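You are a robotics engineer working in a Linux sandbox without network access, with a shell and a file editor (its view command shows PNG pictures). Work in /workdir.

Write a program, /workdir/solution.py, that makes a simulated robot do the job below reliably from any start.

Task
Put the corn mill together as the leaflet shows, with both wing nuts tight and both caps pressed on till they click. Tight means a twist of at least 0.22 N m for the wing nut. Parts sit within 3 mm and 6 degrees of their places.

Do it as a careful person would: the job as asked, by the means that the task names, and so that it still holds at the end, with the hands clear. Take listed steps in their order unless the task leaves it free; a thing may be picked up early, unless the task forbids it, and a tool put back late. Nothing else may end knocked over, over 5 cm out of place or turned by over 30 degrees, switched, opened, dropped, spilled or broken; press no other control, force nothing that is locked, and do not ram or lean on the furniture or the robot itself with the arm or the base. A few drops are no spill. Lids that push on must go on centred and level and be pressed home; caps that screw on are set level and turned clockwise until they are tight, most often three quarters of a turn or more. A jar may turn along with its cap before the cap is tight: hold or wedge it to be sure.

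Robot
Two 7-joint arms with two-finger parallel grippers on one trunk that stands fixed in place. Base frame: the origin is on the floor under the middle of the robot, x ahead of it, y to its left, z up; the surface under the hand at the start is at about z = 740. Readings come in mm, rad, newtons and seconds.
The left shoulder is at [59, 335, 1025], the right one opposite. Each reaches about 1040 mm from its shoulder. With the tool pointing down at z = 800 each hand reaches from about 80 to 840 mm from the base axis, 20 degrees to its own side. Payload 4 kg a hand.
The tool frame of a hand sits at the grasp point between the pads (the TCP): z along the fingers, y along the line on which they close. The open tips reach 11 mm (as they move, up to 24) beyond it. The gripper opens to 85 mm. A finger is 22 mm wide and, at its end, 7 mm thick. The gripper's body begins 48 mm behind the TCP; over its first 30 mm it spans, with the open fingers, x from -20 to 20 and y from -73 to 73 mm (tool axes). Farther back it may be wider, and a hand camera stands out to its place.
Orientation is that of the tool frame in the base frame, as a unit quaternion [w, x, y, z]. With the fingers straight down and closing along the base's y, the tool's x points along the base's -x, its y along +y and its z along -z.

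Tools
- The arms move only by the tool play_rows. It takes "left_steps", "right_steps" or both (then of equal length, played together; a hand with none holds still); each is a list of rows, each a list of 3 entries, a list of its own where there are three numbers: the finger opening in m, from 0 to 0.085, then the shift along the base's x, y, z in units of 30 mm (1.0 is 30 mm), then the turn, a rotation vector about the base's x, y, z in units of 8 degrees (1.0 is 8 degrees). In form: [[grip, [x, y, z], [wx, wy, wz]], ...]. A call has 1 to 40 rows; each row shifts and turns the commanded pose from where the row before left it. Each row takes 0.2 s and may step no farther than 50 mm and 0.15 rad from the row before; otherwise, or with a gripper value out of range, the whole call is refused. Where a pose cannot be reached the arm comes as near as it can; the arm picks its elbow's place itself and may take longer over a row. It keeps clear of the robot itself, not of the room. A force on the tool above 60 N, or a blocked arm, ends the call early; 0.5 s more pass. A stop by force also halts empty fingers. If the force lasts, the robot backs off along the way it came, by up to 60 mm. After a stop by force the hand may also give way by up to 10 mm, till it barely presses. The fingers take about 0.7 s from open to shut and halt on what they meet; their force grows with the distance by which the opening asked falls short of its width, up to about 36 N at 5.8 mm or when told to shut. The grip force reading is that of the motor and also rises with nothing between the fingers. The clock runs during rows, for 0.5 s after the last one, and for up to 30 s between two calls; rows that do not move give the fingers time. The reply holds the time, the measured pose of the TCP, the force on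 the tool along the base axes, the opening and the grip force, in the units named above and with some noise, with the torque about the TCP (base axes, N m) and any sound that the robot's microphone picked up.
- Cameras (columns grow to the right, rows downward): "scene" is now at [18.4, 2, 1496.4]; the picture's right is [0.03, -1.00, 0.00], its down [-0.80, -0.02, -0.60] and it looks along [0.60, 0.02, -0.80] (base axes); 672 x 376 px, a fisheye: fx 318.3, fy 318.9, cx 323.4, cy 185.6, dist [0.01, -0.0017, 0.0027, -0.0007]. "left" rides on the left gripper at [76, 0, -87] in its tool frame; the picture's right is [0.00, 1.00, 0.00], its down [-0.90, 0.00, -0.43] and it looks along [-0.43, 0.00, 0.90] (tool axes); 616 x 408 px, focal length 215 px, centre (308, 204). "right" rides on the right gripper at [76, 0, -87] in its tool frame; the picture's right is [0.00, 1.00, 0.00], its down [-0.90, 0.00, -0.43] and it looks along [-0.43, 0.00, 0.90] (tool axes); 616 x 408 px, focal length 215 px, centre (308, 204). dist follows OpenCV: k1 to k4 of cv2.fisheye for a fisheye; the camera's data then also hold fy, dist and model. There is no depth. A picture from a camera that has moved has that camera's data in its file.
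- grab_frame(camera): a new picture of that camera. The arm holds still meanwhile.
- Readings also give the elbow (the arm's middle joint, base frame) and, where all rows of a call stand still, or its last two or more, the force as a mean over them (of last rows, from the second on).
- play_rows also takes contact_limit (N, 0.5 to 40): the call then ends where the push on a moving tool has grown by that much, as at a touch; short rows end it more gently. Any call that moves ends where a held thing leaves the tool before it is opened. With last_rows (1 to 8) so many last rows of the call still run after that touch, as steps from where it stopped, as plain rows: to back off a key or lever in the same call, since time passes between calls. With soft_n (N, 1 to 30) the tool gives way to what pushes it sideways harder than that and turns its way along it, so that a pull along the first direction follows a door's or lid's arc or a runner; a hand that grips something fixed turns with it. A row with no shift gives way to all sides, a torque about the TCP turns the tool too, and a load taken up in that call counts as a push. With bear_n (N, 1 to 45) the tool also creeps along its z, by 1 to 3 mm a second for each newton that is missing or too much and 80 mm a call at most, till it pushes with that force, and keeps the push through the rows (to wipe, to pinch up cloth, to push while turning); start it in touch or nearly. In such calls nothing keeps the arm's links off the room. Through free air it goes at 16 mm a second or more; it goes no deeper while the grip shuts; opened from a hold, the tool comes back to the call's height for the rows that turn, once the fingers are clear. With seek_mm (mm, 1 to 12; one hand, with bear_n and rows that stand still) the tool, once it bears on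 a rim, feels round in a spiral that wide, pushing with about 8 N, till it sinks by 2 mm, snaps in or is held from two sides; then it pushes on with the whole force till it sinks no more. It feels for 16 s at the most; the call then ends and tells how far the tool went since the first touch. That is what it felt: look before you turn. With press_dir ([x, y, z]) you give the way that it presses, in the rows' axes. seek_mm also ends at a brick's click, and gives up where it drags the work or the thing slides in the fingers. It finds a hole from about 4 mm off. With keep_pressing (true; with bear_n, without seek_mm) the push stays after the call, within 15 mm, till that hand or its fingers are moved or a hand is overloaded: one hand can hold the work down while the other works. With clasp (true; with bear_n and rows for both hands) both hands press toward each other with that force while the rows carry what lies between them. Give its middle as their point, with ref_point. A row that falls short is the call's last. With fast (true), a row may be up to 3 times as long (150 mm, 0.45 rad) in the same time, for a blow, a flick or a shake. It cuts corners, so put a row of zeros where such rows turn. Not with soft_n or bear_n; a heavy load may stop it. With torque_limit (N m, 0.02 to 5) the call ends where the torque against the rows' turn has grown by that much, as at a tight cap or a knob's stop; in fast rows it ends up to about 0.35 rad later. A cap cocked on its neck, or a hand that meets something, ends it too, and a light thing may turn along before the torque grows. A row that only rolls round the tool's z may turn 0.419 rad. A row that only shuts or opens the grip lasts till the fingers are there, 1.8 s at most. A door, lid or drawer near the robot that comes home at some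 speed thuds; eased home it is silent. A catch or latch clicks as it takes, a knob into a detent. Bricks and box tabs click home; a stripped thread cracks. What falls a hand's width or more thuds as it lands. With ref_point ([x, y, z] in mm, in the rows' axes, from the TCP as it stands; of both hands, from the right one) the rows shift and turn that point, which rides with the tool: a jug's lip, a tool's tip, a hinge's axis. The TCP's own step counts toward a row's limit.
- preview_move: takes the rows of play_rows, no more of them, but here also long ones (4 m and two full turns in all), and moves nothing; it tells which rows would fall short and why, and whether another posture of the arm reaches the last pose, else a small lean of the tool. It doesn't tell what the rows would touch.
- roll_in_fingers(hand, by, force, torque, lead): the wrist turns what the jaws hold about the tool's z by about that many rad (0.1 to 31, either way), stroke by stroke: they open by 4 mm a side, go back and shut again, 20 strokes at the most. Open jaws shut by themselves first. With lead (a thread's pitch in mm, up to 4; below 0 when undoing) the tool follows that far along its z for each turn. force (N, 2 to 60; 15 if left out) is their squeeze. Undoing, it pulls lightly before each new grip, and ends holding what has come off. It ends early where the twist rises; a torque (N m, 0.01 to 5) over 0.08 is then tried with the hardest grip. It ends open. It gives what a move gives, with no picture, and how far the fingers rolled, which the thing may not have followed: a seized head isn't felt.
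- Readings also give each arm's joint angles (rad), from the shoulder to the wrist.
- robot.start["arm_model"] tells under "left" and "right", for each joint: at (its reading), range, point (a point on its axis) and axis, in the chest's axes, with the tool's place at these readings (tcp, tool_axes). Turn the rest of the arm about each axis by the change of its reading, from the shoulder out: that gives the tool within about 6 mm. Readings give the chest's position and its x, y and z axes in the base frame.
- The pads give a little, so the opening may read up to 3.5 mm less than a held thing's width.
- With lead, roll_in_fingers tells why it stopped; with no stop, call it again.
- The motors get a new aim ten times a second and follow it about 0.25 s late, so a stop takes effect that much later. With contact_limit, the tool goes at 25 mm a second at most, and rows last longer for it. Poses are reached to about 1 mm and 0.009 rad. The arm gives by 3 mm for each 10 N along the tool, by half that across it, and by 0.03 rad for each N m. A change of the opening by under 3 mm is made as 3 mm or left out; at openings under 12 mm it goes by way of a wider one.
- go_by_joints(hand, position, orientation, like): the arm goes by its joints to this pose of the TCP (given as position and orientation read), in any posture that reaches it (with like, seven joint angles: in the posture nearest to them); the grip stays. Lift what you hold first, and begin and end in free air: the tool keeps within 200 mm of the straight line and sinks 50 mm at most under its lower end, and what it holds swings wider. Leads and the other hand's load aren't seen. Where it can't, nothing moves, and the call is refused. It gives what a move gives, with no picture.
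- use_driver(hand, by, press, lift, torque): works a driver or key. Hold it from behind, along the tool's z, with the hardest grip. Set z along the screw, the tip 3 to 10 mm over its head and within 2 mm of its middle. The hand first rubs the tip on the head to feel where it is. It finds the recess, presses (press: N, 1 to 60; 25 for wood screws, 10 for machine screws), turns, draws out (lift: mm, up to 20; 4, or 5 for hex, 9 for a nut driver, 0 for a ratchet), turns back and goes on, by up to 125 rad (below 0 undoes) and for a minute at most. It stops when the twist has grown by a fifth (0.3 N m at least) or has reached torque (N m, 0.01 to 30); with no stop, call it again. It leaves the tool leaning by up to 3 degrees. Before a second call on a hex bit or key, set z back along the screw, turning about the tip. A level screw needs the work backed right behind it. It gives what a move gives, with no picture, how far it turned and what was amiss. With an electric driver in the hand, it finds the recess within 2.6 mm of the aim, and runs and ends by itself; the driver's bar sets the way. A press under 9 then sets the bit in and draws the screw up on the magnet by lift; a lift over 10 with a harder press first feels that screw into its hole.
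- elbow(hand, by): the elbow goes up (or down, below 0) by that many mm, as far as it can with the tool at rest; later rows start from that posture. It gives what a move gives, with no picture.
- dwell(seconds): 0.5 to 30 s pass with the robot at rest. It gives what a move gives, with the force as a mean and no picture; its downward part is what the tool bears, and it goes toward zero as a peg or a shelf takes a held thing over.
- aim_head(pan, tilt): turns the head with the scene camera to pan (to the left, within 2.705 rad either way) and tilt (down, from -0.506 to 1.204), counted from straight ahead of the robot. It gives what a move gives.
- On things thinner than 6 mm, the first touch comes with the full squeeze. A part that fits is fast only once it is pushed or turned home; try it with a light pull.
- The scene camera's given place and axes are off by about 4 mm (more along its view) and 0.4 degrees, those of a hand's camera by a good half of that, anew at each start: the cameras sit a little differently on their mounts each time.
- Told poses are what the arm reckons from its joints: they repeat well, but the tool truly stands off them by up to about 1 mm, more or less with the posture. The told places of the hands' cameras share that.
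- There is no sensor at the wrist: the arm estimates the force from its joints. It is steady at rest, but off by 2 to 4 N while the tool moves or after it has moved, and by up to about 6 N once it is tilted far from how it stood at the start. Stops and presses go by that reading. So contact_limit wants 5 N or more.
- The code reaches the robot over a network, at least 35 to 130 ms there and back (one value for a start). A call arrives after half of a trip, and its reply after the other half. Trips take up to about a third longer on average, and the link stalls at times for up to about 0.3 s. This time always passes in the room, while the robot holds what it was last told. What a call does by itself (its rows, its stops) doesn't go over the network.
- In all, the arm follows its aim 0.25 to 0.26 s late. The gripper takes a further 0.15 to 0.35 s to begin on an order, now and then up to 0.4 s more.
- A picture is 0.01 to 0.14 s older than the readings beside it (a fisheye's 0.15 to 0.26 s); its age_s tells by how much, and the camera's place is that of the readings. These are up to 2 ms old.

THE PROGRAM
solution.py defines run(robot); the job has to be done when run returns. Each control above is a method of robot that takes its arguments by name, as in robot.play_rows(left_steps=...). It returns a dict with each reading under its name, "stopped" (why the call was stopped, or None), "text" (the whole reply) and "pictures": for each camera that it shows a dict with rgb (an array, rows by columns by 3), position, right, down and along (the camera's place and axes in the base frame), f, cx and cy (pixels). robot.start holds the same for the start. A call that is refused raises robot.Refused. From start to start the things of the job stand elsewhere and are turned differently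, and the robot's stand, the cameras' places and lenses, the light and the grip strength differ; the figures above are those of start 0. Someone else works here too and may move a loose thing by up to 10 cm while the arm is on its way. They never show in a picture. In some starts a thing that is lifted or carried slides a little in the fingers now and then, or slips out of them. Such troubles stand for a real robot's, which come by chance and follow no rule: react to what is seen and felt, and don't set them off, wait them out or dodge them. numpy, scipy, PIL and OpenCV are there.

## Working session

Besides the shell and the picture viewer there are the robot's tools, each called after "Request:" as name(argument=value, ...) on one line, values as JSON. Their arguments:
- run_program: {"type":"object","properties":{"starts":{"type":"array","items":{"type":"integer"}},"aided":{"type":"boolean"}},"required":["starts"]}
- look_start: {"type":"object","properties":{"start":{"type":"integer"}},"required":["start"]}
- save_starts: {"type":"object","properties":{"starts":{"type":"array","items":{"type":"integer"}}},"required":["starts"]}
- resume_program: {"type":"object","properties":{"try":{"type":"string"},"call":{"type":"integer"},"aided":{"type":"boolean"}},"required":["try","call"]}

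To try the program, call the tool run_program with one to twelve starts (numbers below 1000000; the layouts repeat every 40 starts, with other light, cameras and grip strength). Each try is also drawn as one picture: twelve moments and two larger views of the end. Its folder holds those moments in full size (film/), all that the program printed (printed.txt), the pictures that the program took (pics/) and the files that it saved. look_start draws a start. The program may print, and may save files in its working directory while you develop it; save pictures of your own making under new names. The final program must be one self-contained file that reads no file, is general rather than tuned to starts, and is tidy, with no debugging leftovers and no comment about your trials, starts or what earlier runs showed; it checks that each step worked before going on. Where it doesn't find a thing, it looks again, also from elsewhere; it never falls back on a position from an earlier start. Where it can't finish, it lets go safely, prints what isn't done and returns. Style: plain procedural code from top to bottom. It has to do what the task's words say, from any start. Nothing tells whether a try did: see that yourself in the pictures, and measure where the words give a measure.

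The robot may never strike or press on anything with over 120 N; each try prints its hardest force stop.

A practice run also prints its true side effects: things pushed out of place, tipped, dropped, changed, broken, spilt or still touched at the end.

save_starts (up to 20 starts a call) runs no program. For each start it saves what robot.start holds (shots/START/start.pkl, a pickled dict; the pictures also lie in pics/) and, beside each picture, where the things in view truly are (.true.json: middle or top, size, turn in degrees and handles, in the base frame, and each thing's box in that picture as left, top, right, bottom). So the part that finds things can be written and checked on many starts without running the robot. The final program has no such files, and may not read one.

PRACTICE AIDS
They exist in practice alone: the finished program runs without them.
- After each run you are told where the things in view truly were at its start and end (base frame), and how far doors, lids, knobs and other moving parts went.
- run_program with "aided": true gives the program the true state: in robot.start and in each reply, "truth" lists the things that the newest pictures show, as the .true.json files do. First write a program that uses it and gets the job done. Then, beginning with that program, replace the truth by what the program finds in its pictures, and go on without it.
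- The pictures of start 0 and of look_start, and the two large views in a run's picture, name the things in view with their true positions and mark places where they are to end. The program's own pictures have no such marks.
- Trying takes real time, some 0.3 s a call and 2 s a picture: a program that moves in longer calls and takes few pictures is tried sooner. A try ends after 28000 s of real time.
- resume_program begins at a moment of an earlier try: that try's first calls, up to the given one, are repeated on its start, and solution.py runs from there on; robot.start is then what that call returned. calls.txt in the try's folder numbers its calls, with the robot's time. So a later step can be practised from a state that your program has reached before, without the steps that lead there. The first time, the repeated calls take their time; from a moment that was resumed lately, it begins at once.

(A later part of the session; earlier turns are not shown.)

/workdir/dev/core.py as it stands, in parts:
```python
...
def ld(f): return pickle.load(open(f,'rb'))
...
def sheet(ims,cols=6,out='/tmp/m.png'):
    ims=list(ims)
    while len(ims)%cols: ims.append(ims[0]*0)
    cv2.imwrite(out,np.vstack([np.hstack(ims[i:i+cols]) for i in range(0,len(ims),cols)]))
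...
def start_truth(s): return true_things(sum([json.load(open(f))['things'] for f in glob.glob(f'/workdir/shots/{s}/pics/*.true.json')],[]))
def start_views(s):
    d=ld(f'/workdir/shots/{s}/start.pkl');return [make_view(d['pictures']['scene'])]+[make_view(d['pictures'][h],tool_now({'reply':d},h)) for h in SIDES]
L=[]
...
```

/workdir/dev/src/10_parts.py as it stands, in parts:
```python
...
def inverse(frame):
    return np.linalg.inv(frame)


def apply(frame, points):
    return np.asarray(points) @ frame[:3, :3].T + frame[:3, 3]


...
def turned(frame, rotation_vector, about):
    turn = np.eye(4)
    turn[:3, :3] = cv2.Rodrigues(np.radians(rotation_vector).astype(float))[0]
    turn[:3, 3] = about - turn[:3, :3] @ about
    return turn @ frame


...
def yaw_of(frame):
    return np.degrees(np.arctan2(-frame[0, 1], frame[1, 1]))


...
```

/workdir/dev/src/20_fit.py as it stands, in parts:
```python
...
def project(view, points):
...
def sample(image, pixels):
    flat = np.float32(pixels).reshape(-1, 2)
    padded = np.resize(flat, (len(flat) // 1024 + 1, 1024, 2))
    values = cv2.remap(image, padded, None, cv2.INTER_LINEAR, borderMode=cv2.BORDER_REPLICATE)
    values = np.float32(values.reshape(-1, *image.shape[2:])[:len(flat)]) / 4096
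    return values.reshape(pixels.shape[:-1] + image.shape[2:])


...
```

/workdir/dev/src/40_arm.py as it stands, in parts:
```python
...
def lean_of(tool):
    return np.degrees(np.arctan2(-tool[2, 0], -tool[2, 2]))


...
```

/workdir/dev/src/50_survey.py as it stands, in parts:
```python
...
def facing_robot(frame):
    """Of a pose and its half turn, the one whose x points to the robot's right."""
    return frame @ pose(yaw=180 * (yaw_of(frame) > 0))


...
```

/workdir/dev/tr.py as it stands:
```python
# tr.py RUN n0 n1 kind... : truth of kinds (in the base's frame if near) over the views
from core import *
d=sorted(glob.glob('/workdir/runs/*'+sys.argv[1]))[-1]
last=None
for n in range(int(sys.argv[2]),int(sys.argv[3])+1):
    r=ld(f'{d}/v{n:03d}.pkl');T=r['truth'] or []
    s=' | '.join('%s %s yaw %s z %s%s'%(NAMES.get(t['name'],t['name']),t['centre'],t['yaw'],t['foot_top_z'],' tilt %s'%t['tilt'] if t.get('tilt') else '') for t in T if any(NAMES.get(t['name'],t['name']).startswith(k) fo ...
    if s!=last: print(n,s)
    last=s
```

```bash
cd /workdir/dev; for i in 4 5 6; do W=170 ./st 024_start8 $i 50; done; python3 tr.py 024_start8 40 76 spindle runner hopper | cut -c1-260
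```

```text
== step 4 runner stone call 108 t 214.8
   measured base 42 [ 0.14 -0.13 0. ] <604.6 162.1 750.0 yaw -77.8> 0.74
   lean [41, 42] [ 0.8 -0.27] 0.3392 0.333
   plan runner stone 6.113 (left 55 15 -30 0 75) <604.6 162.1 798.0 yaw -168.0>
   sight runner stone [43] 1.14 [0.74] <389.1 481.0 750.0 yaw 91.7> [0.24 0.43 0. ]
      askew runner stone 1.108 1.111 0.5863 <388.9 480.6 750.2 yaw 91.6 tilt 0.5>
   sight runner stone [43, 44] 1.11 [0.74 0.71] <389.0 480.8 750.0 yaw 92.1> [-0.07 -0.17 0. ]
   gripped runner stone 45 54 moved [-0.06 0.02 -0. ] held [-20.89 -0.14 43.14] 0.68
== step 4h runner stone call 121 t 241.2
   load 46 slide 0.5 gain 0 
   measured base 46 [-0.04 0.04 0. ] <604.5 162.1 750.0 yaw -77.8> 0.53
    #126 261.2 l cont=9 [601.9 160.7 845.6] yaw -153.2 F [ 1.4 -0.4 0.7] Tz 0.05 gap 54 | STOP18: force
   lower 48 -> 47.8 [0.45 0.21]
   load 47 slide -0.5 gain 0 
   true [-0.45 -0.21] 0.2674
   measured base 48 [-0.39 -0.52 0. ] <604.2 161.6 750.0 yaw -78.1> 0.81
   measured runner stone 48 [0.4 0.16 0. ] <-0.1 0.4 48.0 yaw -89.4> 0.7
   home 48 1.185
== step 5 worm call 131 t 266.6
   measured base 50 [0.45 0.43 0. ] <604.6 162.0 750.0 yaw -77.9> 0.74
   lean [49, 50] [ 0.27 -0.27] 0.3912 0.39
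   plan worm 7.113 (left 22 62.91 -30 0 42) <604.6 162.0 838.0 yaw 27.1>
   sight worm [51] 1.11 [0.77] <453.8 113.3 750.0> [0.37 0.28 0. ]
      askew worm 1.129 1.125 1.109 <454.2 113.1 750.8 yaw 0.0 tilt 1.7>
   sight worm [51, 52] 1.13 [0.77 0.81] <453.8 113.4 750.0> [0.01 0.11 0. ]
   gripped worm 53 22.3 moved [-0.05 -0.03 -0. ] held [-12.69 0.19 32.38] 0.66
== step 5h worm call 144 t 294.1
   load 54 slide -0.5 gain 0 
   measured base 54 [-0.2 0.35 0. ] <604.4 162.4 750.0 yaw -77.9> 0.75
   lower 88 -> 87.4 [ 0.54 -0.53]
   load 55 slide 2.5 gain 0 
   true [-0.54 0.53] 0
   measured base 56 [-0.21 0.03 0. ] <604.2 162.4 750.0 yaw -77.8> 0.77
   measured worm 56 [ 0.21 -0.65 0. ] <0.7 0.1 88.0 yaw 100.1> 0.59
   home 56 0.8428
== step 6 hopper call 154 t 313.7
   plan hopper 7.994 (left 4.5 92.91 -30 -1 24.5) <604.6 162.5 822.0 yaw 12.2>
   sight hopper [57] 1.02 [0.67] <358.4 345.4 750.0> [-0.38 -1.15 0. ]
      askew hopper 0.9893 1.075 2.402 <358.7 345.3 751.7 yaw -0.0 tilt 0.7>
   sight hopper [57, 58] 0.99 [0.67 0.62] <358.5 344.8 750.0> [ 0.12 -0.54 0. ]
   gripped hopper 59 5.6 moved [ 0.48 -0.4 -0.15] held [-27.59 49.94 66.42] 0.51
== step 6h hopper call 163 t 328.1
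   load 60 slide 2 gain 0.03 
   measured base 60 [ 0.01 -0.06 0. ] <604.2 162.3 750.0 yaw -77.9> 0.55
   measured runner stone 60 [0.39 0.09 0. ] <-0.1 0.8 48.0 yaw -89.4> 0.52
    #167 342.1 l cont=9 [654.2 180.9 905.4] yaw 100.1 F [ 1.2 -0.5 2.1] Tz 0.17 gap 5.6 | STOP40: force
   lower 72 -> 84.2 [1.57 0.18]
    #168 343.6 l cont=9 [654.2 180.8 905.3] yaw 99.5 F [ 2.4 -0.3 1.8] Tz -0.08 gap 5.6 | STOP4: force
   lower 72 -> 84 [1.58 0.58]
   load 61 slide -8.5 gain 0.05 
    #170 349 l bear=10 seek=4 [653. 178.4 891.7] yaw 98.8 F [ 1.3 -1. 1.8] Tz 0.2 gap 5.6 | went: [-0.8, -2.5, -13.7] / STOP3: it sank and bears again, or is held from tw
   sought 69.9 [ 0.57 -0.53]
   true [-1.36 0.29] 0
   measured base 62 [0.29 0.23 0. ] <604.5 162.5 750.0 yaw -77.7> 0.79
   measured runner stone 62 [-1.17 0.11 0. ] <-0.4 -0.3 48.0 yaw -89.4> 0.39
   measured hopper 62 [-0.87 0.21 0. ] <-0.5 0.0 72.0 yaw 83.9> 0.4
   home 62 0.9038
40 spindle [605.0, 161.0, 870.0] yaw -77.0 z [798.0, 942.0] | runner stone [389.0, 481.0, 769.0] yaw -87.0 z [750.0, 788.0] | hopper [359.0, 346.0, 780.0] yaw -5.0 z [750.0, 810.0]
46 spindle [605.0, 161.0, 870.0] yaw -77.0 z [798.0, 942.0] | runner stone [605.0, 162.0, 981.0] yaw 13.0 z [962.0, 1000.0] | hopper [359.0, 346.0, 780.0] yaw -5.0 z [750.0, 810.0]
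47 spindle [605.0, 162.0, 870.0] yaw -77.0 z [798.0, 942.0] | runner stone [605.0, 162.0, 817.0] yaw 13.0 z [798.0, 836.0] | hopper [359.0, 346.0, 780.0] yaw -5.0 z [750.0, 810.0]
59 spindle [605.0, 162.0, 870.0] yaw -77.0 z [798.0, 942.0] | runner stone [605.0, 162.0, 817.0] yaw 13.0 z [798.0, 836.0] | hopper [358.0, 346.0, 782.0] yaw -5.0 z [750.0, 814.0] tilt 2
60 spindle [605.0, 162.0, 870.0] yaw -77.0 z [798.0, 942.0] | runner stone [605.0, 162.0, 817.0] yaw 13.0 z [798.0, 836.0] | hopper [603.0, 164.0, 994.0] yaw 2.0 z [961.0, 1026.0] tilt 3
61 spindle [605.0, 162.0, 870.0] yaw -77.0 z [798.0, 942.0] | runner stone [605.0, 162.0, 817.0] yaw 13.0 z [798.0, 836.0] | hopper [604.0, 165.0, 868.0] yaw 2.0 z [833.0, 902.0] tilt 4
62 spindle [596.0, 160.0, 870.0] yaw -77.0 z [798.0, 942.0] tilt 8 | runner stone [601.0, 161.0, 817.0] yaw 13.0 z [798.0, 836.0] | hopper [602.0, 161.0, 852.0] yaw 3.0 z [822.0, 882.0]
66 spindle [596.0, 159.0, 870.0] yaw -77.0 z [798.0, 942.0] tilt 7 | runner stone [601.0, 161.0, 817.0] yaw 13.0 z [798.0, 836.0] | hopper [602.0, 161.0, 852.0] yaw 3.0 z [822.0, 882.0]
67 spindle [597.0, 159.0, 870.0] yaw -77.0 z [797.0, 942.0] tilt 7 | runner stone [601.0, 161.0, 817.0] yaw 13.0 z [798.0, 836.0] | hopper [602.0, 161.0, 852.0] yaw 3.0 z [822.0, 882.0]
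```

```bash
cd /workdir/dev; W=210 ./st 024_start1 10 400 | grep -v "plan bush inf" | sed -n 58,130p; python3 tr.py 024_start1 86 135 bush | cut -c1-200
```

```text
   load 116 slide 1.5 gain 0.02 
    #322 701.2 l cont=9 [345.1 4.9 774. ] yaw 89.9 F [-2.2 1.1 -1.4] Tz 0.09 gap 21.6 | STOP13: force
   plan bush 12.01 (right 22 90 45 0 42) <356.5 139.7 750.0 yaw 90.0>
   sight bush [117] 0.84 [0.55] <345.1 3.7 760.3 yaw -174.8 tilt 86.5> [ 0.76 -6.62 -0.67]
   sight bush [117, 118] 1.01 [0.6 0.74] <345.4 5.1 759.5 yaw -171.2 tilt 81.1> [ 0.33 1.42 -0.8 ]
   plan bush 8.237 (right 22 90 38 0 42) <356.5 139.7 750.0 yaw -165.0>
   sight bush [119] 0.99 [0.66] <345.3 5.3 759.1 yaw -171.4 tilt 79.1> [-0.12 0.22 -0.43]
   sight bush [119, 120] 1.09 [0.78 0.79] <345.8 5.8 755.8 yaw -169.8 tilt 69.1> [ 0.48 0.45 -3.35]
   plan bush 5.602 (right 22 90 25 0 42) <356.5 139.7 750.0 yaw -165.0>
   sight bush [121] 1.08 [0.72] <344.7 5.8 755.4 yaw -172.1 tilt 67.7> [-1.05 -0. -0.36]
   sight bush [121, 122] 1.08 [0.72 0.71] <344.5 5.4 754.9 yaw -174.2 tilt 67.8> [-0.2 -0.42 -0.46]
   gripped bush 123 21.6 moved [ 0.12 -0.05 -0.13] held [-8.7 0.06 27.97] 0.82
   load 124 slide 0 gain 0 
   plan bush 3.341 (right 22 444.2 0 0 42) <503.8 4.0 886.0 yaw -171.2>
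   sight bush [125] 1.19 [0.79] <357.1 138.0 750.0 yaw -165.0> [ 0.58 -1.68 0. ]
      askew bush 1.011 1.057 1.799 <357.0 137.6 748.6 yaw -165.0 tilt 2.1>
   sight bush [125, 126] 1.01 [0.79 0.55] <357.0 138.2 750.0 yaw -165.0> [-0.01 0.14 0. ]
   gripped bush 127 21.6 moved [ 0.05 -0.09 -0. ] held [-0.28 0.46 36.8 ] 0.54
== step 10h bush call 356 t 754.6
   load 128 slide -0.5 gain 0 
   measured base 128 [ 0.55 -0.71 0. ] <504.4 3.3 750.0 yaw -96.2> 0.48
   lower 136 -> 136.1 [0.72 0.71]
   load 129 slide -7.5 gain -0.07 
   measured base 130 [0.09 0.27 0. ] <504.5 3.5 750.0 yaw -96.1> 0.51
   measured spindle 130 [ 0.4 -0.11 -0. ] <0.0 0.0 48.0 yaw -89.9 tilt 0.2> 0.42
   measured bush 130 [ 0.06 -0.21 0. ] <0.2 0.1 136.0 yaw -40.0> 0.29
   home 130 0.4069
86 bush [503.0, 4.0, 810.0] yaw -77.0 z [800.0, 820.0] | bush [398.0, 50.0, 760.0] yaw -96.0 z [750.0, 770.0]
87 bush [503.0, 4.0, 810.0] yaw -77.0 z [800.0, 820.0] | bush [398.0, 51.0, 760.0] yaw -96.0 z [750.0, 770.0]
88 bush [503.0, 4.0, 810.0] yaw -77.0 z [800.0, 820.0] | bush [504.0, 3.0, 972.0] yaw -162.0 z [962.0, 982.0] tilt 1
89 bush [504.0, 4.0, 810.0] yaw -77.0 z [800.0, 820.0] | bush [504.0, 5.0, 896.0] yaw -162.0 z [886.0, 906.0]
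90 bush [504.0, 4.0, 810.0] yaw -77.0 z [800.0, 820.0] | bush [502.0, 3.0, 903.0] yaw -162.0 z [893.0, 913.0]
91 bush [504.0, 4.0, 810.0] yaw -76.0 z [800.0, 820.0] | bush [505.0, 3.0, 904.0] yaw -163.0 z [894.0, 915.0] tilt 1
92 bush [503.0, 4.0, 810.0] yaw -76.0 z [800.0, 820.0] | bush [505.0, 2.0, 905.0] yaw -162.0 z [894.0, 916.0] tilt 5
93 bush [503.0, 4.0, 810.0] yaw -76.0 z [800.0, 820.0] | bush [505.0, 3.0, 992.0] yaw -162.0 z [982.0, 1002.0]
94 bush [503.0, 4.0, 810.0] yaw -76.0 z [800.0, 820.0] | bush [357.0, 140.0, 819.0] yaw -96.0 z [809.0, 829.0] tilt 2
95 bush [503.0, 4.0, 810.0] yaw -76.0 z [800.0, 820.0] | bush [324.0, 159.0, 760.0] yaw -144.0 z [750.0, 770.0] tilt 180
115 bush [503.0, 4.0, 810.0] yaw -76.0 z [800.0, 820.0] | bush [324.0, 160.0, 760.0] yaw -144.0 z [750.0, 770.0] tilt 180
116 bush [503.0, 4.0, 810.0] yaw -76.0 z [800.0, 820.0] | bush [345.0, 21.0, 800.0] yaw 179.0 z [786.0, 814.0] tilt 90
117 bush [503.0, 4.0, 810.0] yaw -76.0 z [800.0, 820.0] | bush [344.0, 16.0, 760.0] yaw 101.0 z [745.0, 774.0] tilt 70
123 bush [503.0, 4.0, 810.0] yaw -76.0 z [800.0, 820.0] | bush [344.0, 16.0, 760.0] yaw 102.0 z [745.0, 774.0] tilt 70
124 bush [503.0, 4.0, 810.0] yaw -76.0 z [800.0, 820.0] | bush [357.0, 139.0, 801.0] yaw 107.0 z [791.0, 812.0] tilt 3
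125 bush [503.0, 4.0, 810.0] yaw -76.0 z [800.0, 820.0] | bush [357.0, 139.0, 760.0] yaw 109.0 z [750.0, 770.0]
128 bush [503.0, 4.0, 810.0] yaw -76.0 z [800.0, 820.0] | bush [504.0, 3.0, 971.0] yaw 138.0 z [961.0, 982.0]
129 bush [503.0, 4.0, 810.0] yaw -76.0 z [800.0, 820.0] | bush [505.0, 4.0, 896.0] yaw 138.0 z [886.0, 906.0]
130 bush [503.0, 4.0, 810.0] yaw -76.0 z [800.0, 820.0] | bush [504.0, 4.0, 896.0] yaw 139.0 z [886.0, 906.0]
```

View /workdir/runs/024_start1/film.png

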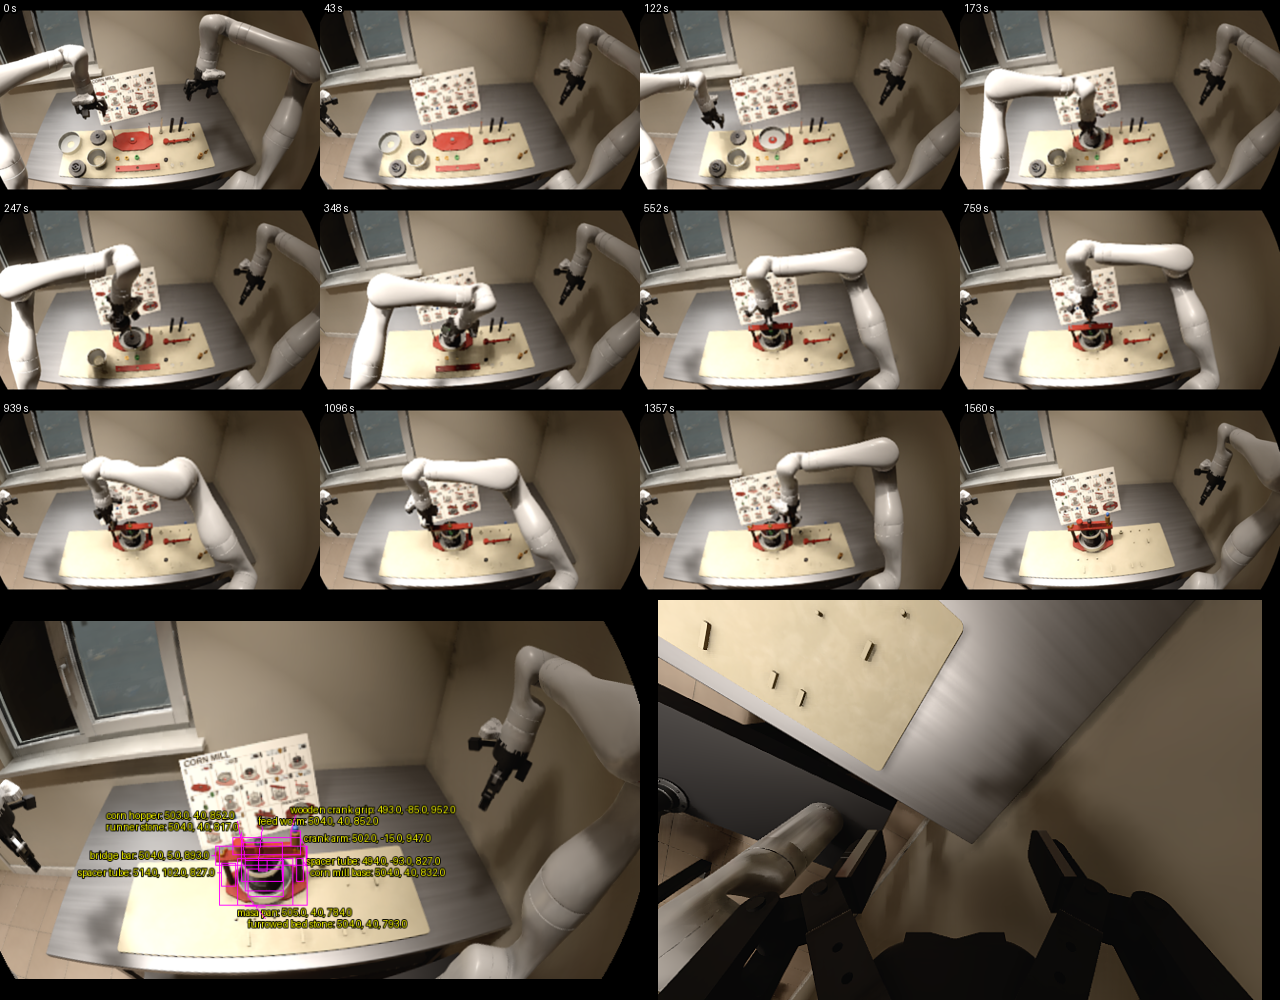

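```bash
cd /workdir/dev; W=250 ./st 024_start1 13 40; python3 - <<'E'
from core import *
d='/workdir/runs/024_start1'
for n in range(142,150):
    r=ld(f'{d}/v{n:03d}.pkl');print(n,r['call'],r['hand'],r['tool'][:3,3],yaw_of(r['tool']),lean_of(r['tool']))
s=ld('/workdir/shots/1/start.pkl');print(s['chest position'],s['chest axes'],s['arm_model']['right'])
E
```

```text
== step 13 wing nut call 402 t 825.5
   plan wing nut 5.635 (right 16.8 180 10 0 36.8) <514.5 102.3 907.2 yaw -50.9>
   plan wing nut 5.545 (right 16.8 180 -20 0 36.8) <514.5 102.3 907.2 yaw 129.1>
   sight wing nut [143] 1.14 [0.55] <340.2 -384.2 750.0 yaw 116.7> [ 0.99 -0.5 0. ]
    #406 837.5 r  [ 343.5 -387.2 815.2] yaw -63.0 F [-0.1 -0.9 -2.1] Tz -0.09 gap 37.6 | the right upper arm leant on something, up to 56 N / hardest press of base, trunk or arm so far: 56 N
   travel short right [ 2.1 -0.8 5.1] [ 1.4 0.4 -0.3] [-1.147, 0.901, -1.134, 2.098, 0.679, 0.92, 1.658] [364. 1. 42. 134.] [363. 0. 42. 136.]
   plan wing nut 5.235 (right 16.8 180 10 0 36.8) <514.5 102.3 907.2 yaw -50.9>
   plan wing nut 8.108 (right 16.8 0 20 0 36.8) <514.5 102.3 907.2 yaw 129.1>
    #407 839.8 r  [ 343.6 -388.2 815.1] yaw -62.8 F [-0.5 -2.3 -1.4] Tz -0.18 gap 37.6 | the right upper arm leant on something, up to 85 N / hardest press of base, trunk or arm so far: 84 N / STOP2: the arm was blocked (upper arm
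   travel short right [-117. 52.3 -54.2] [ -28.8 19.1 -119.8] [-1.122, 0.86, -1.087, 2.101, 0.635, 0.89, 1.703] [363. 2. 42. 134.] [241. 16. 62. -6.]
   sight wing nut [144] 1.43 [0.69] <469.9 -356.3 750.0 yaw -6.8> [ 0.34 -0.23 0. ]
    #409 845.8 r  [ 469.5 -355.3 809.5] yaw 173.3 F [-0.5 -2. -1.3] Tz -0.08 gap 37.6 | hardest press of base, trunk or arm so far: 84 N
      askew wing nut 1.076 1.107 0.6921 <470.7 -356.3 749.9 yaw -6.8 tilt 1.8>
   sight wing nut [144, 145] 1.08 [0.68 0.46] <470.0 -356.4 750.0 yaw -6.6> [ 0.16 -0.08 0. ]
    #411 846.9 r  [ 469.2 -356.6 808.6] yaw 173.3 F [ 1.1 0.1 -0.5] Tz -0.05 gap 37.6 | hardest press of base, trunk or arm so far: 84 N
    #412 849.5 r cont=9 [ 469.6 -356.3 777.7] yaw 173.3 F [-2.1 -2.4 1. ] Tz -0.06 gap 37.6 | hardest press of base, trunk or arm so far: 84 N
    #413 850.9 r  [ 469.6 -356.3 777.6] yaw 173.3 F [-1.8 -0.8 -0.5] Tz -0.04 gap 16.8 | hardest press of base, trunk or arm so far: 84 N
   gripped wing nut 146 16.8 moved [ 0.13 -0.42 -0. ] held [ 5.5 0.52 27.05] 0.41
    #415 852.9 r  [ 469.5 -356.1 817.8] yaw 173.3 F [ 0.7 -3. -2.9] Tz -0.19 gap 16.8 | hardest press of base, trunk or arm so far: 84 N
== step 13h wing nut call 415 t 852.9
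    #416 858.4 r  [514.2 102.4 962.5] yaw 128.3 F [ 0.3 -0.8 -3.4] Tz -0.01 gap 16.8 | hardest press of base, trunk or arm so far: 84 N
   load 147 slide -0.5 gain 0 
   measured base 147 [-0.74 -0.65 0. ] <503.6 4.2 750.0 yaw -96.0> 0.32
   post [-0.04 -0.37] 0.6
    #418 859.5 r  [514.5 102. 949.4] yaw 127.8 F [-1.3 -0.6 -0.2] Tz -0.07 gap 16.8 | hardest press of base, trunk or arm so far: 84 N
    #419 862.7 r cont=9 [513.5 102.1 934.4] yaw 128.0 F [-0.9 -2.5 6.3] Tz 0.01 gap 16.8 | hardest press of base, trunk or arm so far: 84 N
   lower 157.2 -> 156.8 [-0.5 0.01]
   load 148 slide -0.5 gain 0 
    #421 864.5 r  [513.4 102.1 934.4] yaw 128.0 F [ 0.3 -1.2 -0.8] Tz 0.03 gap 28.8 | hardest press of base, trunk or arm so far: 84 N
    #422 865.7 r  [514. 101.9 955.4] yaw 128.0 F [ 0.1 -0.6 -1.4] Tz -0.11 gap 28.8 | hardest press of base, trunk or arm so far: 84 N
   measured base 149 [ 0.07 -0.02 0. ] <503.7 3.8 750.0 yaw -96.0> 0.35
   post [-0.04 0.1 ] 0.49
   measured wing nut 149 [ 0.03 -0.57 0. ] <-97.4 0.1 157.2 yaw 44.7> 0.46
   home 149 0.9567
    #424 873 r  [514.1 101.5 954.9] yaw -51.2 F [-0.9 -0.5 1.3] Tz 0.02 gap 44 | hardest press of base, trunk or arm so far: 84 N
    #425 874.9 r cont=9 [513.8 101.8 933.6] yaw -51.2 F [ 0.3 -0.6 -1.3] Tz -0.1 gap 44 | hardest press of base, trunk or arm so far: 84 N
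    #426 876.1 r  [513.8 101.7 933.6] yaw -51.2 F [ 0.1 -0.8 -1. ] Tz -0.1 gap 19.6 | hardest press of base, trunk or arm so far: 84 N
    #427 882.3 r torq=0.38 [513.5 101.9 933.5] yaw 126.9 F [-1.2 -1.2 -1.4] Tz 0.02 gap 20.4 | hardest press of base, trunk or arm so far: 84 N
    #428 883.7 r  [513.6 101.9 933.6] yaw 126.5 F [-0.9 -1.2 -1.1] Tz -0.01 gap 44 | hardest press of base, trunk or arm so far: 84 N
    #429 890.3 r  [514.1 101.5 934. ] yaw -39.4 F [ 1.4 0.2 -1.4] Tz -0.08 gap 44 | hardest press of base, trunk or arm so far: 84 N
142 401 left [493.1 -93.2 945.4] 8.28439566840497 -9.7740020250351
143 405 right [ 416.6 -348.2  870.1] -63.90787013368899 -20.17723017771681
144 408 right [ 343.6 -388.2  815.1] -62.84987635309863 -18.414687814062006
145 410 right [ 469.5 -355.3  809.5] 173.317659817509 9.772472137811782
146 414 right [ 469.6 -356.3  777.6] 173.3026832006289 10.24497246665857
147 417 right [514.2 102.4 962.5] 128.3317583299557 10.220027711038929
148 420 right [513.5 102.1 934.4] 127.96470857394465 10.265099174836472
149 423 right [514.  101.9 955.4] 127.96470857394465 10.265099174836472
[0.0, 0.0, 1024.7] [[1.0, -0.0005, 0.0], [0.0005, 1.0, 0.0], [0.0, 0.0, 1.0]] {'at': [-0.795, 0.48433, -1.36572, 1.47637, 0.47316, 1.5591, 2.59024], 'range': [[-3.05433, 3.05433], [-2.19911, 2.19911], [-3.05433, 3.05433], [0.03491, 2.53073], [-3.05433, 3.05433], [-2.04204, 2.04204], [-3.05433, 3.05433]], 'point': [[60.0, -330.0, -128.4], [56.2, -333.8, 0.0], [120.2, -408.2, 186.2], [185.9, -473.2, 375.3], [360.6, -359.3, 375.9], [450.7, -303.8, 374.7], [450.7, -303.5, 207.3]], 'axis': [[0.0, 0.0, 1.0], [0.7138, 0.7003, 0.0], [-0.3261, 0.3324, -0.885], [-0.4615, 0.761, 0.4559], [-0.8521, -0.5232, 0.0109], [-0.5233, 0.8522, 0.0003], [-0.0005, -0.0007, 1.0]], 'slides': [False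, False, False, False, False, False, False], 'tcp': [450.8, -303.4, 65.2], 'tool_axes': [[-1.0, 0.0007, -0.0005], [0.0007, 1.0, 0.0007], [0.0005, 0.0007, -1.0]]}
```

```bash
cd /workdir/dev; ls ../shots; python3 - <<'E'
import cv2,numpy as np,glob
ims=[]
for s in range(20):
    f=glob.glob(f'/workdir/shots/{s}/pics/*scene.png')
    if f:
        im=cv2.resize(cv2.imread(f[0]),(336,188));cv2.putText(im,str(s),(3,14),0,.5,(0,255,255),1);ims.append(im)
while len(ims)%4: ims.append(ims[0]*0)
cv2.imwrite('/tmp/m.png',np.vstack([np.hstack(ims[i:i+4]) for i in range(0,len(ims),4)]))
E
```

```text
0
1
10
11
12
13
14
15
16
17
18
19
2
3
4
5
6
7
8
9
```

View /tmp/m.png

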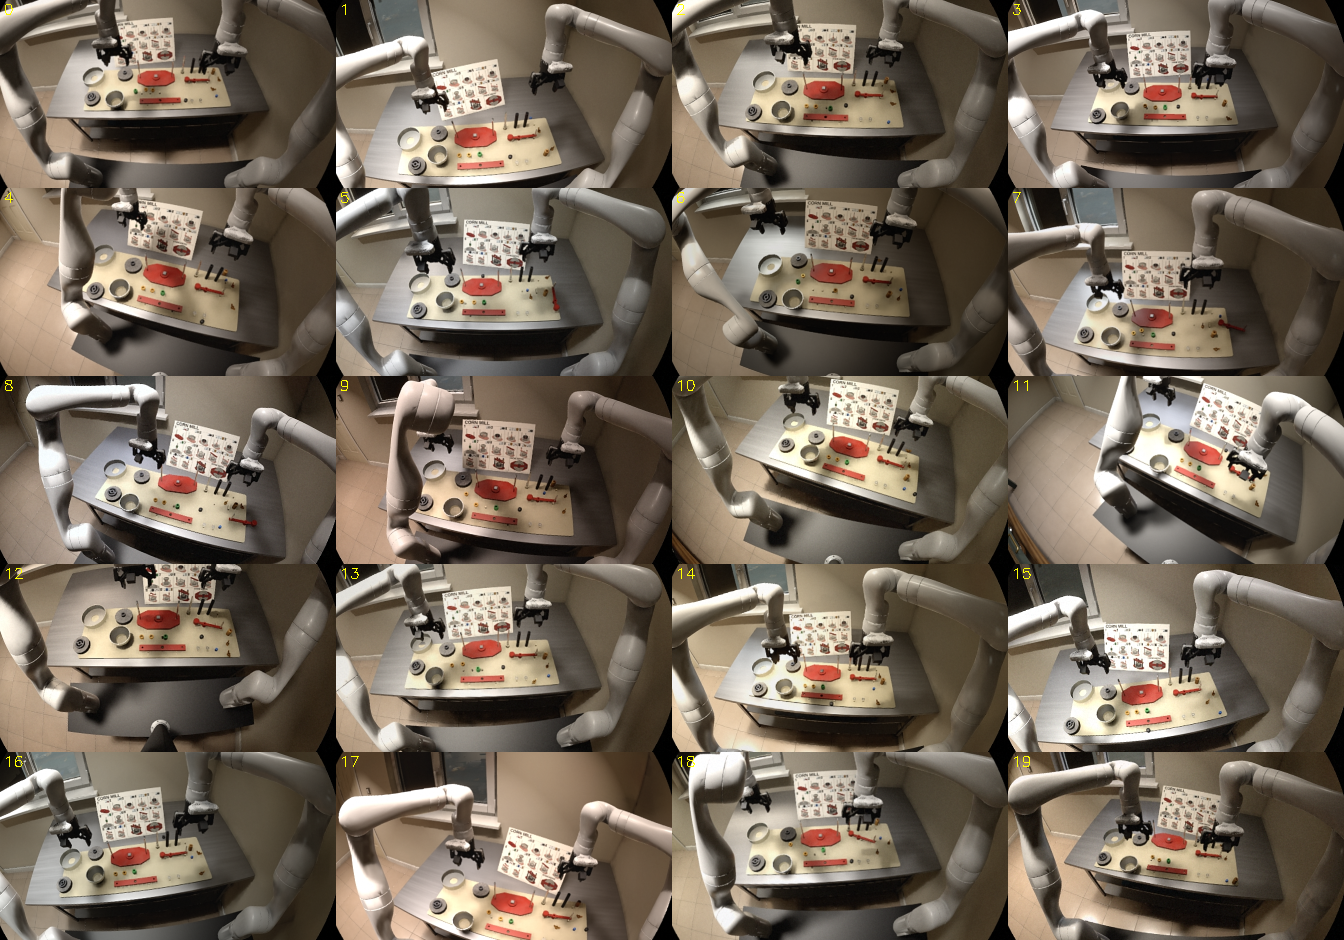

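```bash
cd /workdir/dev; cat kin.py | head -40; cat > /tmp/e.py <<'E'
import sys;sys.path.insert(0,'/workdir/dev')
from core import *
s=ld('/workdir/shots/1/start.pkl');m=s['arm_model']['right']
def fk(m,q):
    T=np.eye(4);P=[]
    for p,a,at,qq in zip(m['point'],m['axis'],m['at'],q):
        P.append(apply(T,p));T=T@turned(np.eye(4),np.degrees(qq-at)*np.array(a),np.array(p))
    return np.array(P+[apply(T,m['tcp'])])+s['chest position']
print(fk(m,[-1.147, 0.901, -1.134, 2.098, 0.679, 0.92, 1.658]))
print(fk(m,[-1.122, 0.86, -1.087, 2.101, 0.635, 0.89, 1.703]))
j=ld('/workdir/runs/024_start1/ck13.pkl')[0];print(j['mat'][:3,3],yaw_of(j['mat']))
e=fk(m,[-1.147, 0.901, -1.134, 2.098, 0.679, 0.92, 1.658])[3];print(apply(inverse(j['mat']),e))
for d in sorted(glob.glob('/workdir/runs/02[134]*')):
    try: j=ld(d+'/ck0.pkl')[0]
    except: continue
    st=ld('/workdir/shots/%s/start.pkl'%d.split('start')[-1])
    print(d[-12:],j['mat'][:3,3],round(yaw_of(j['mat']),1),st['right_elbow'],apply(inverse(j['mat']),st['right_elbow']),apply(inverse(j['mat']),j['arms']['right']['rest'][:3,3]),apply(inverse(j['mat']),j['arms']['right']['shoulder']))
E
python3 /tmp/e.py; cat ../shots/1/pics/000_scene.true.json | head -c 1500; grep -l -i "leant" ../runs/*/log.txt
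```

```text
import sys;sys.path.insert(0,'/workdir/dev')
from lib0 import *
from scipy.optimize import least_squares
d=pickle.load(open('/workdir/shots/1/start.pkl','rb'));AM=d['arm_model']
def fk(h,q):
    m=AM[h];R=np.eye(3);t=np.zeros(3);J=[]
    for a,p,ax,qi in zip(m['at'],m['point'],m['axis'],q):
        p=np.array(p);J.append(R@p+t+[0,0,1024.7]);Ri=Rot.from_rotvec(np.array(ax)*(qi-a)).as_matrix();t=t+R@(p-Ri@p);R=R@Ri
    return R@m['tcp']+t+[0,0,1024.7],R@np.array(m['tool_axes']).T,J
def ik(h,p,R,q0):
    rg=np.array(AM[h]['range'])
    def f(q):
        a,b,_=fk(h,q);return np.r_[a-p,300*Rot.from_matrix(b@R.T).as_rotvec(),(q-q0)*.3]
    r=least_squares(f,np.clip(q0,rg[:,0]+.01,rg[:,1]-.01),bounds=(rg[:,0],rg[:,1]));return r.x,np.linalg.norm(r.fun[:6])
if __name__=='__main__':
    for h,s in (('right',-1),('left',1)):
        q=np.array(AM[h]['at'])
        for t in np.linspace(0,1,6):
            R=Rot.from_rotvec(Rot.from_matrix(down(-s*60,-100)@DOWN.T).as_rotvec()*t).as_matrix()@DOWN
            q,e=ik(h,np.array([520,s*(300-260*t),1120]),R,q);print(h,q.round(2),round(e,1),fk(h,q)[2][3].round(),fk(h,q)[2][5].round())
[[  60.   -330.    896.3 ]
 [  55.12 -332.26 1024.7 ]
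 [ 117.09 -485.21 1155.34]
 [ 185.98 -631.13 1290.48]
 [ 321.39 -527.81 1170.13]
 [ 389.56 -477.44 1106.77]
 [ 364.45 -429.48  948.36]
 [ 343.18 -388.95  813.84]]
[[  60.   -330.    896.3 ]
 [  55.18 -332.38 1024.7 ]
 [ 118.57 -478.79 1161.99]
 [ 188.9  -617.79 1303.53]
 [ 322.41 -521.31 1175.61]
 [ 389.57 -474.52 1108.53]
 [ 364.56 -427.77  949.75]
 [ 343.38 -388.27  814.9 ]]
[503.5    4.12 750.  ] -95.81488661103408
[ 664.15 -251.53  540.48]
{"time_s": 0.0, "things": [{"name": "corn mill base", "centre": [504.0, 4.0, 832.0], "size": [232.0, 124.0, 165.0], "yaw": -96.0, "tilt": 0, "foot_top_z": [750.0, 915.0], "box": [230, 235, 322, 298]}, {"name": "masa pan", "centre": [536.0, 395.0, 768.0], "size": [153.0, 153.0, 36.0], "yaw": 77.0, "tilt": 0, "foot_top_z": [750.0, 786.0], "box": [118, 251, 176, 308]}, {"name": "furrowed bed stone", "centre": [559.0, 210.0, 769.0], "size": [100.0, 100.0, 38.0], "yaw": -60.0, "tilt": 0, "foot_top_z": [750.0, 788.0], "box": [188, 250, 225, 286]}, {"name": "bronze bush", "centre": [403.0, 100.0, 760.0], "size": [22.0, 22.0, 20.0], "yaw": -96.0, "tilt": 0, "foot_top_z": [750.0, 770.0], "box": [243, 306, 252, 317]}, {"name": "bronze bush", "centre": [398.0, 50.0, 760.0], "size": [22.0, 22.0, 20.0], "yaw": -96.0, "tilt": 0, "foot_top_z": [750.0, 770.0], "box": [262, 305, 271, 315]}, {"name": "steel spindle", "centre": [536.0, -170.0, 822.0], "size": [12.0, 12.0, 144.0], "yaw": -96.0, "tilt": 0, "foot_top_z": [750.0, 894.0], "box": [336, 224, 342, 256]}, {"name": "runner stone", "centre": [366.0, 332.0, 769.0], "size": [100.0, 100.0, 38.0], "yaw": 81.0, "tilt": 0, "foot_top_z": [750.0, 788.0], "box": [141, 310, 185, 355]}, {"name": "feed worm", "centre": [392.0, -4.0, 765.0], "size": [22.0, 22.0, 30.0], "yaw": -96.0, "tilt": 0, "foot_top_z":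 [750.0, 780.0], "box": [283, 303, 293, 315]}, {"name": "corn hopper", "centre": [404.0, 206.0, 780.0], "size": [103.0, 106.0, 60.0], "yaw": -96.0,../runs/024_start1/log.txtTraceback (most recent call last):
  File "/tmp/e.py", line 17, in <module>
    print(d[-12:],j['mat'][:3,3],round(yaw_of(j['mat']),1),st['right_elbow'],apply(inverse(j['mat']),st['right_elbow']),apply(inverse(j['mat']),j['arms']['right']['rest'][:3,3]),apply(inverse(j['mat']),j['arms']['right']['shoulder']))
                                                                                                                                                ~~~~~~~~~~~~~~~~~~^^^^^^^^
KeyError: 'rest'
```

```bash
cd /workdir/dev; cat > /tmp/e.py <<'E'
import sys;sys.path.insert(0,'/workdir/dev')
from core import *
ims=[]
for s in range(20):
    v=start_views(s)[0];st=ld(f'/workdir/shots/{s}/start.pkl')
    T=start_truth(s);b=[f for k,f in T if k=='base'][0];b=facing_robot(b)
    # top-down at table level in the base's frame
    x,y=np.meshgrid(np.arange(-900,900,5.5),np.arange(500,-500,-5.5))
    P=apply(b,np.dstack([x,y,np.full_like(x,-10)]))
    im=(np.clip(sample(v['rgb'],project(v,P)),0,1)**.6*255).astype(np.uint8)[:,:,::-1].copy()
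    for X in (-700,600,700): cv2.line(im,(int((X+900)/5.5),0),(int((X+900)/5.5),200),(0,255,255),1)
    sh=apply(inverse(b),[56,-333,1025]);el=apply(inverse(b),st['right_elbow'])
    yy=-max(-b[1,3]+500,520);xx=56+np.sqrt(max(380**2-(yy+333)**2,200**2));r=apply(inverse(b),[xx,yy,1100])
    for p,c in ((sh,(0,0,255)),(el,(0,255,0)),(r,(255,0,0))): cv2.circle(im,(int((p[0]+900)/5.5),int((500-p[1])/5.5)),3,c,-1)
    print(s,b[:2,3],round(yaw_of(b)),sh[:2],el[:2],r[:2])
    cv2.putText(im,str(s),(3,14),0,.5,(0,255,255),1);ims.append(im)
sheet(ims,4)
E
python3 /tmp/e.py
```

```text
0 [671.  63.] -86 [ 352.14 -641.13] [ 400.17 -526.2 ] [ 561.76 -324.17]
1 [504.   4.] -96 [ 381.98 -410.32] [ 507.62 -266.3 ] [533.38 -61.78]
2 [519. 127.] -85 [ 417.9  -501.33] [ 439.02 -272.5 ] [ 633.02 -188.08]
3 [642.  62.] -89 [ 384.71 -592.8 ] [ 392.19 -451.01] [ 577.46 -265.31]
4 [463. 149.] -87 [ 460.04 -431.67] [ 431.52 -268.85] [ 664.1 -111.1]
5 [584.  99.] -90 [ 432. -528.] [ 441.8 -314. ] [ 619.  -197.2]
6 [496.  91.] -88 [ 408.39 -454.53] [ 409.32 -307.37] [ 606.82 -130.45]
7 [526.  87.] -94 [ 451.76 -439.56] [ 418.89 -300.61] [615.23 -96.52]
8 [604. 162.] -78 [ 370.25 -638.94] [ 414.5  -407.18] [ 621.94 -354.25]
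9 [483.  94.] -89 [ 419.48 -434.39] [ 469.18 -223.22] [ 612.23 -106.9 ]
10 [572.  56.] -97 [ 448.99 -464.75] [ 469.43 -253.78] [ 594.28 -113.62]
11 [556. 190.] -84 [ 467.87 -551.93] [ 382.11 -430.3 ] [ 688.42 -242.48]
12 [499.  -9.] -92 [ 339.26 -431.42] [ 447.52 -233.52] [514.6  -94.29]
13 [606.  47.] -87 [ 350.69 -569.13] [ 393.49 -362.09] [ 554.75 -248.57]
14 [667.  54.] -96 [ 448.75 -567.2 ] [ 442.84 -424.94] [ 600.14 -218.66]
15 [518. 102.] -85 [ 393.08 -498.15] [ 416.99 -372.86] [ 608.2  -184.91]
16 [580.  97.] -88 [ 411.45 -538.69] [ 458.38 -421.15] [ 609.88 -214.61]
17 [509.  40.] -95 [ 411.06 -418.77] [ 470.84 -195.61] [568.52 -72.92]
18 [579.  61.] -87 [ 366.09 -542.9 ] [ 357.62 -385.34] [ 570.14 -222.34]
19 [740.  79.] -102 [ 545.21 -583.39] [ 521.08 -436.19] [ 659.34 -220.94]
```

View /tmp/m.png

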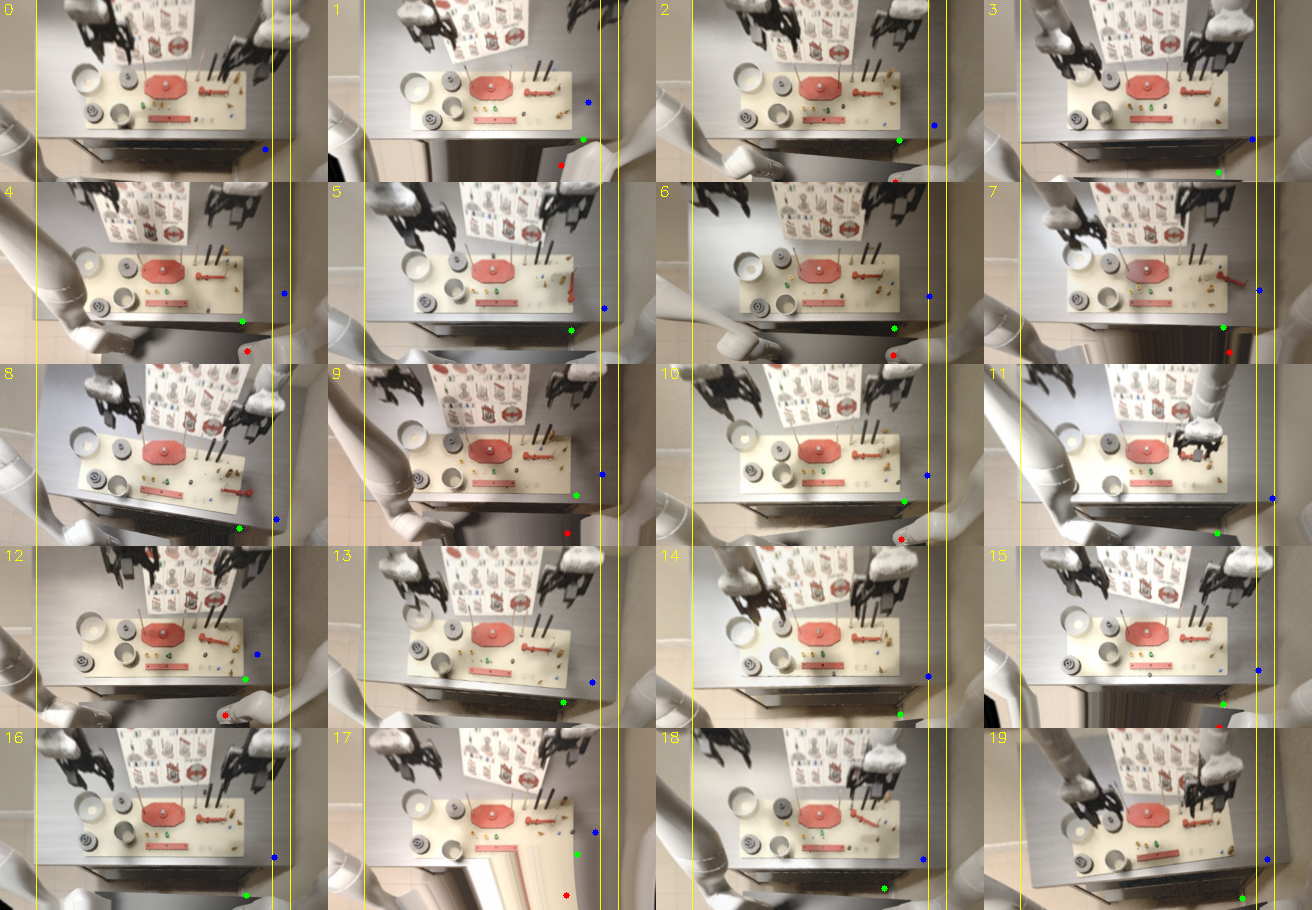

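```bash
cd /workdir/dev; ls ../runs/024_start11/film; python3 - <<'E'
import cv2,numpy as np,glob
ims=[]
for s in (1,11,4,19):
    d=sorted(glob.glob(f'/workdir/runs/02*_start{s}'))[-1]
    im=cv2.imread(d+'/film.png')[600:]
    ims.append((np.clip(im/255,0,1)**.6*255).astype(np.uint8)[20:380])
cv2.imwrite('/tmp/m.png',cv2.resize(np.vstack(ims),None,fx=.8,fy=.8,interpolation=cv2.INTER_AREA))
E
grep -c "travel short" ../runs/024*/log.txt
```

```text
00_0s.png
01_46s.png
02_114s.png
03_166s.png
04_241s.png
05_340s.png
06_430s.png
07_601s.png
08_831s.png
09_1028s.png
10_1205s.png
11_1352s.png
../runs/024_start0/log.txt:0
../runs/024_start1/log.txt:2
../runs/024_start10/log.txt:0
../runs/024_start11/log.txt:4
../runs/024_start16/log.txt:15
../runs/024_start2/log.txt:0
../runs/024_start3/log.txt:0
../runs/024_start4/log.txt:12
../runs/024_start6/log.txt:6
../runs/024_start7/log.txt:0
../runs/024_start8/log.txt:1
../runs/024_start9/log.txt:0
```

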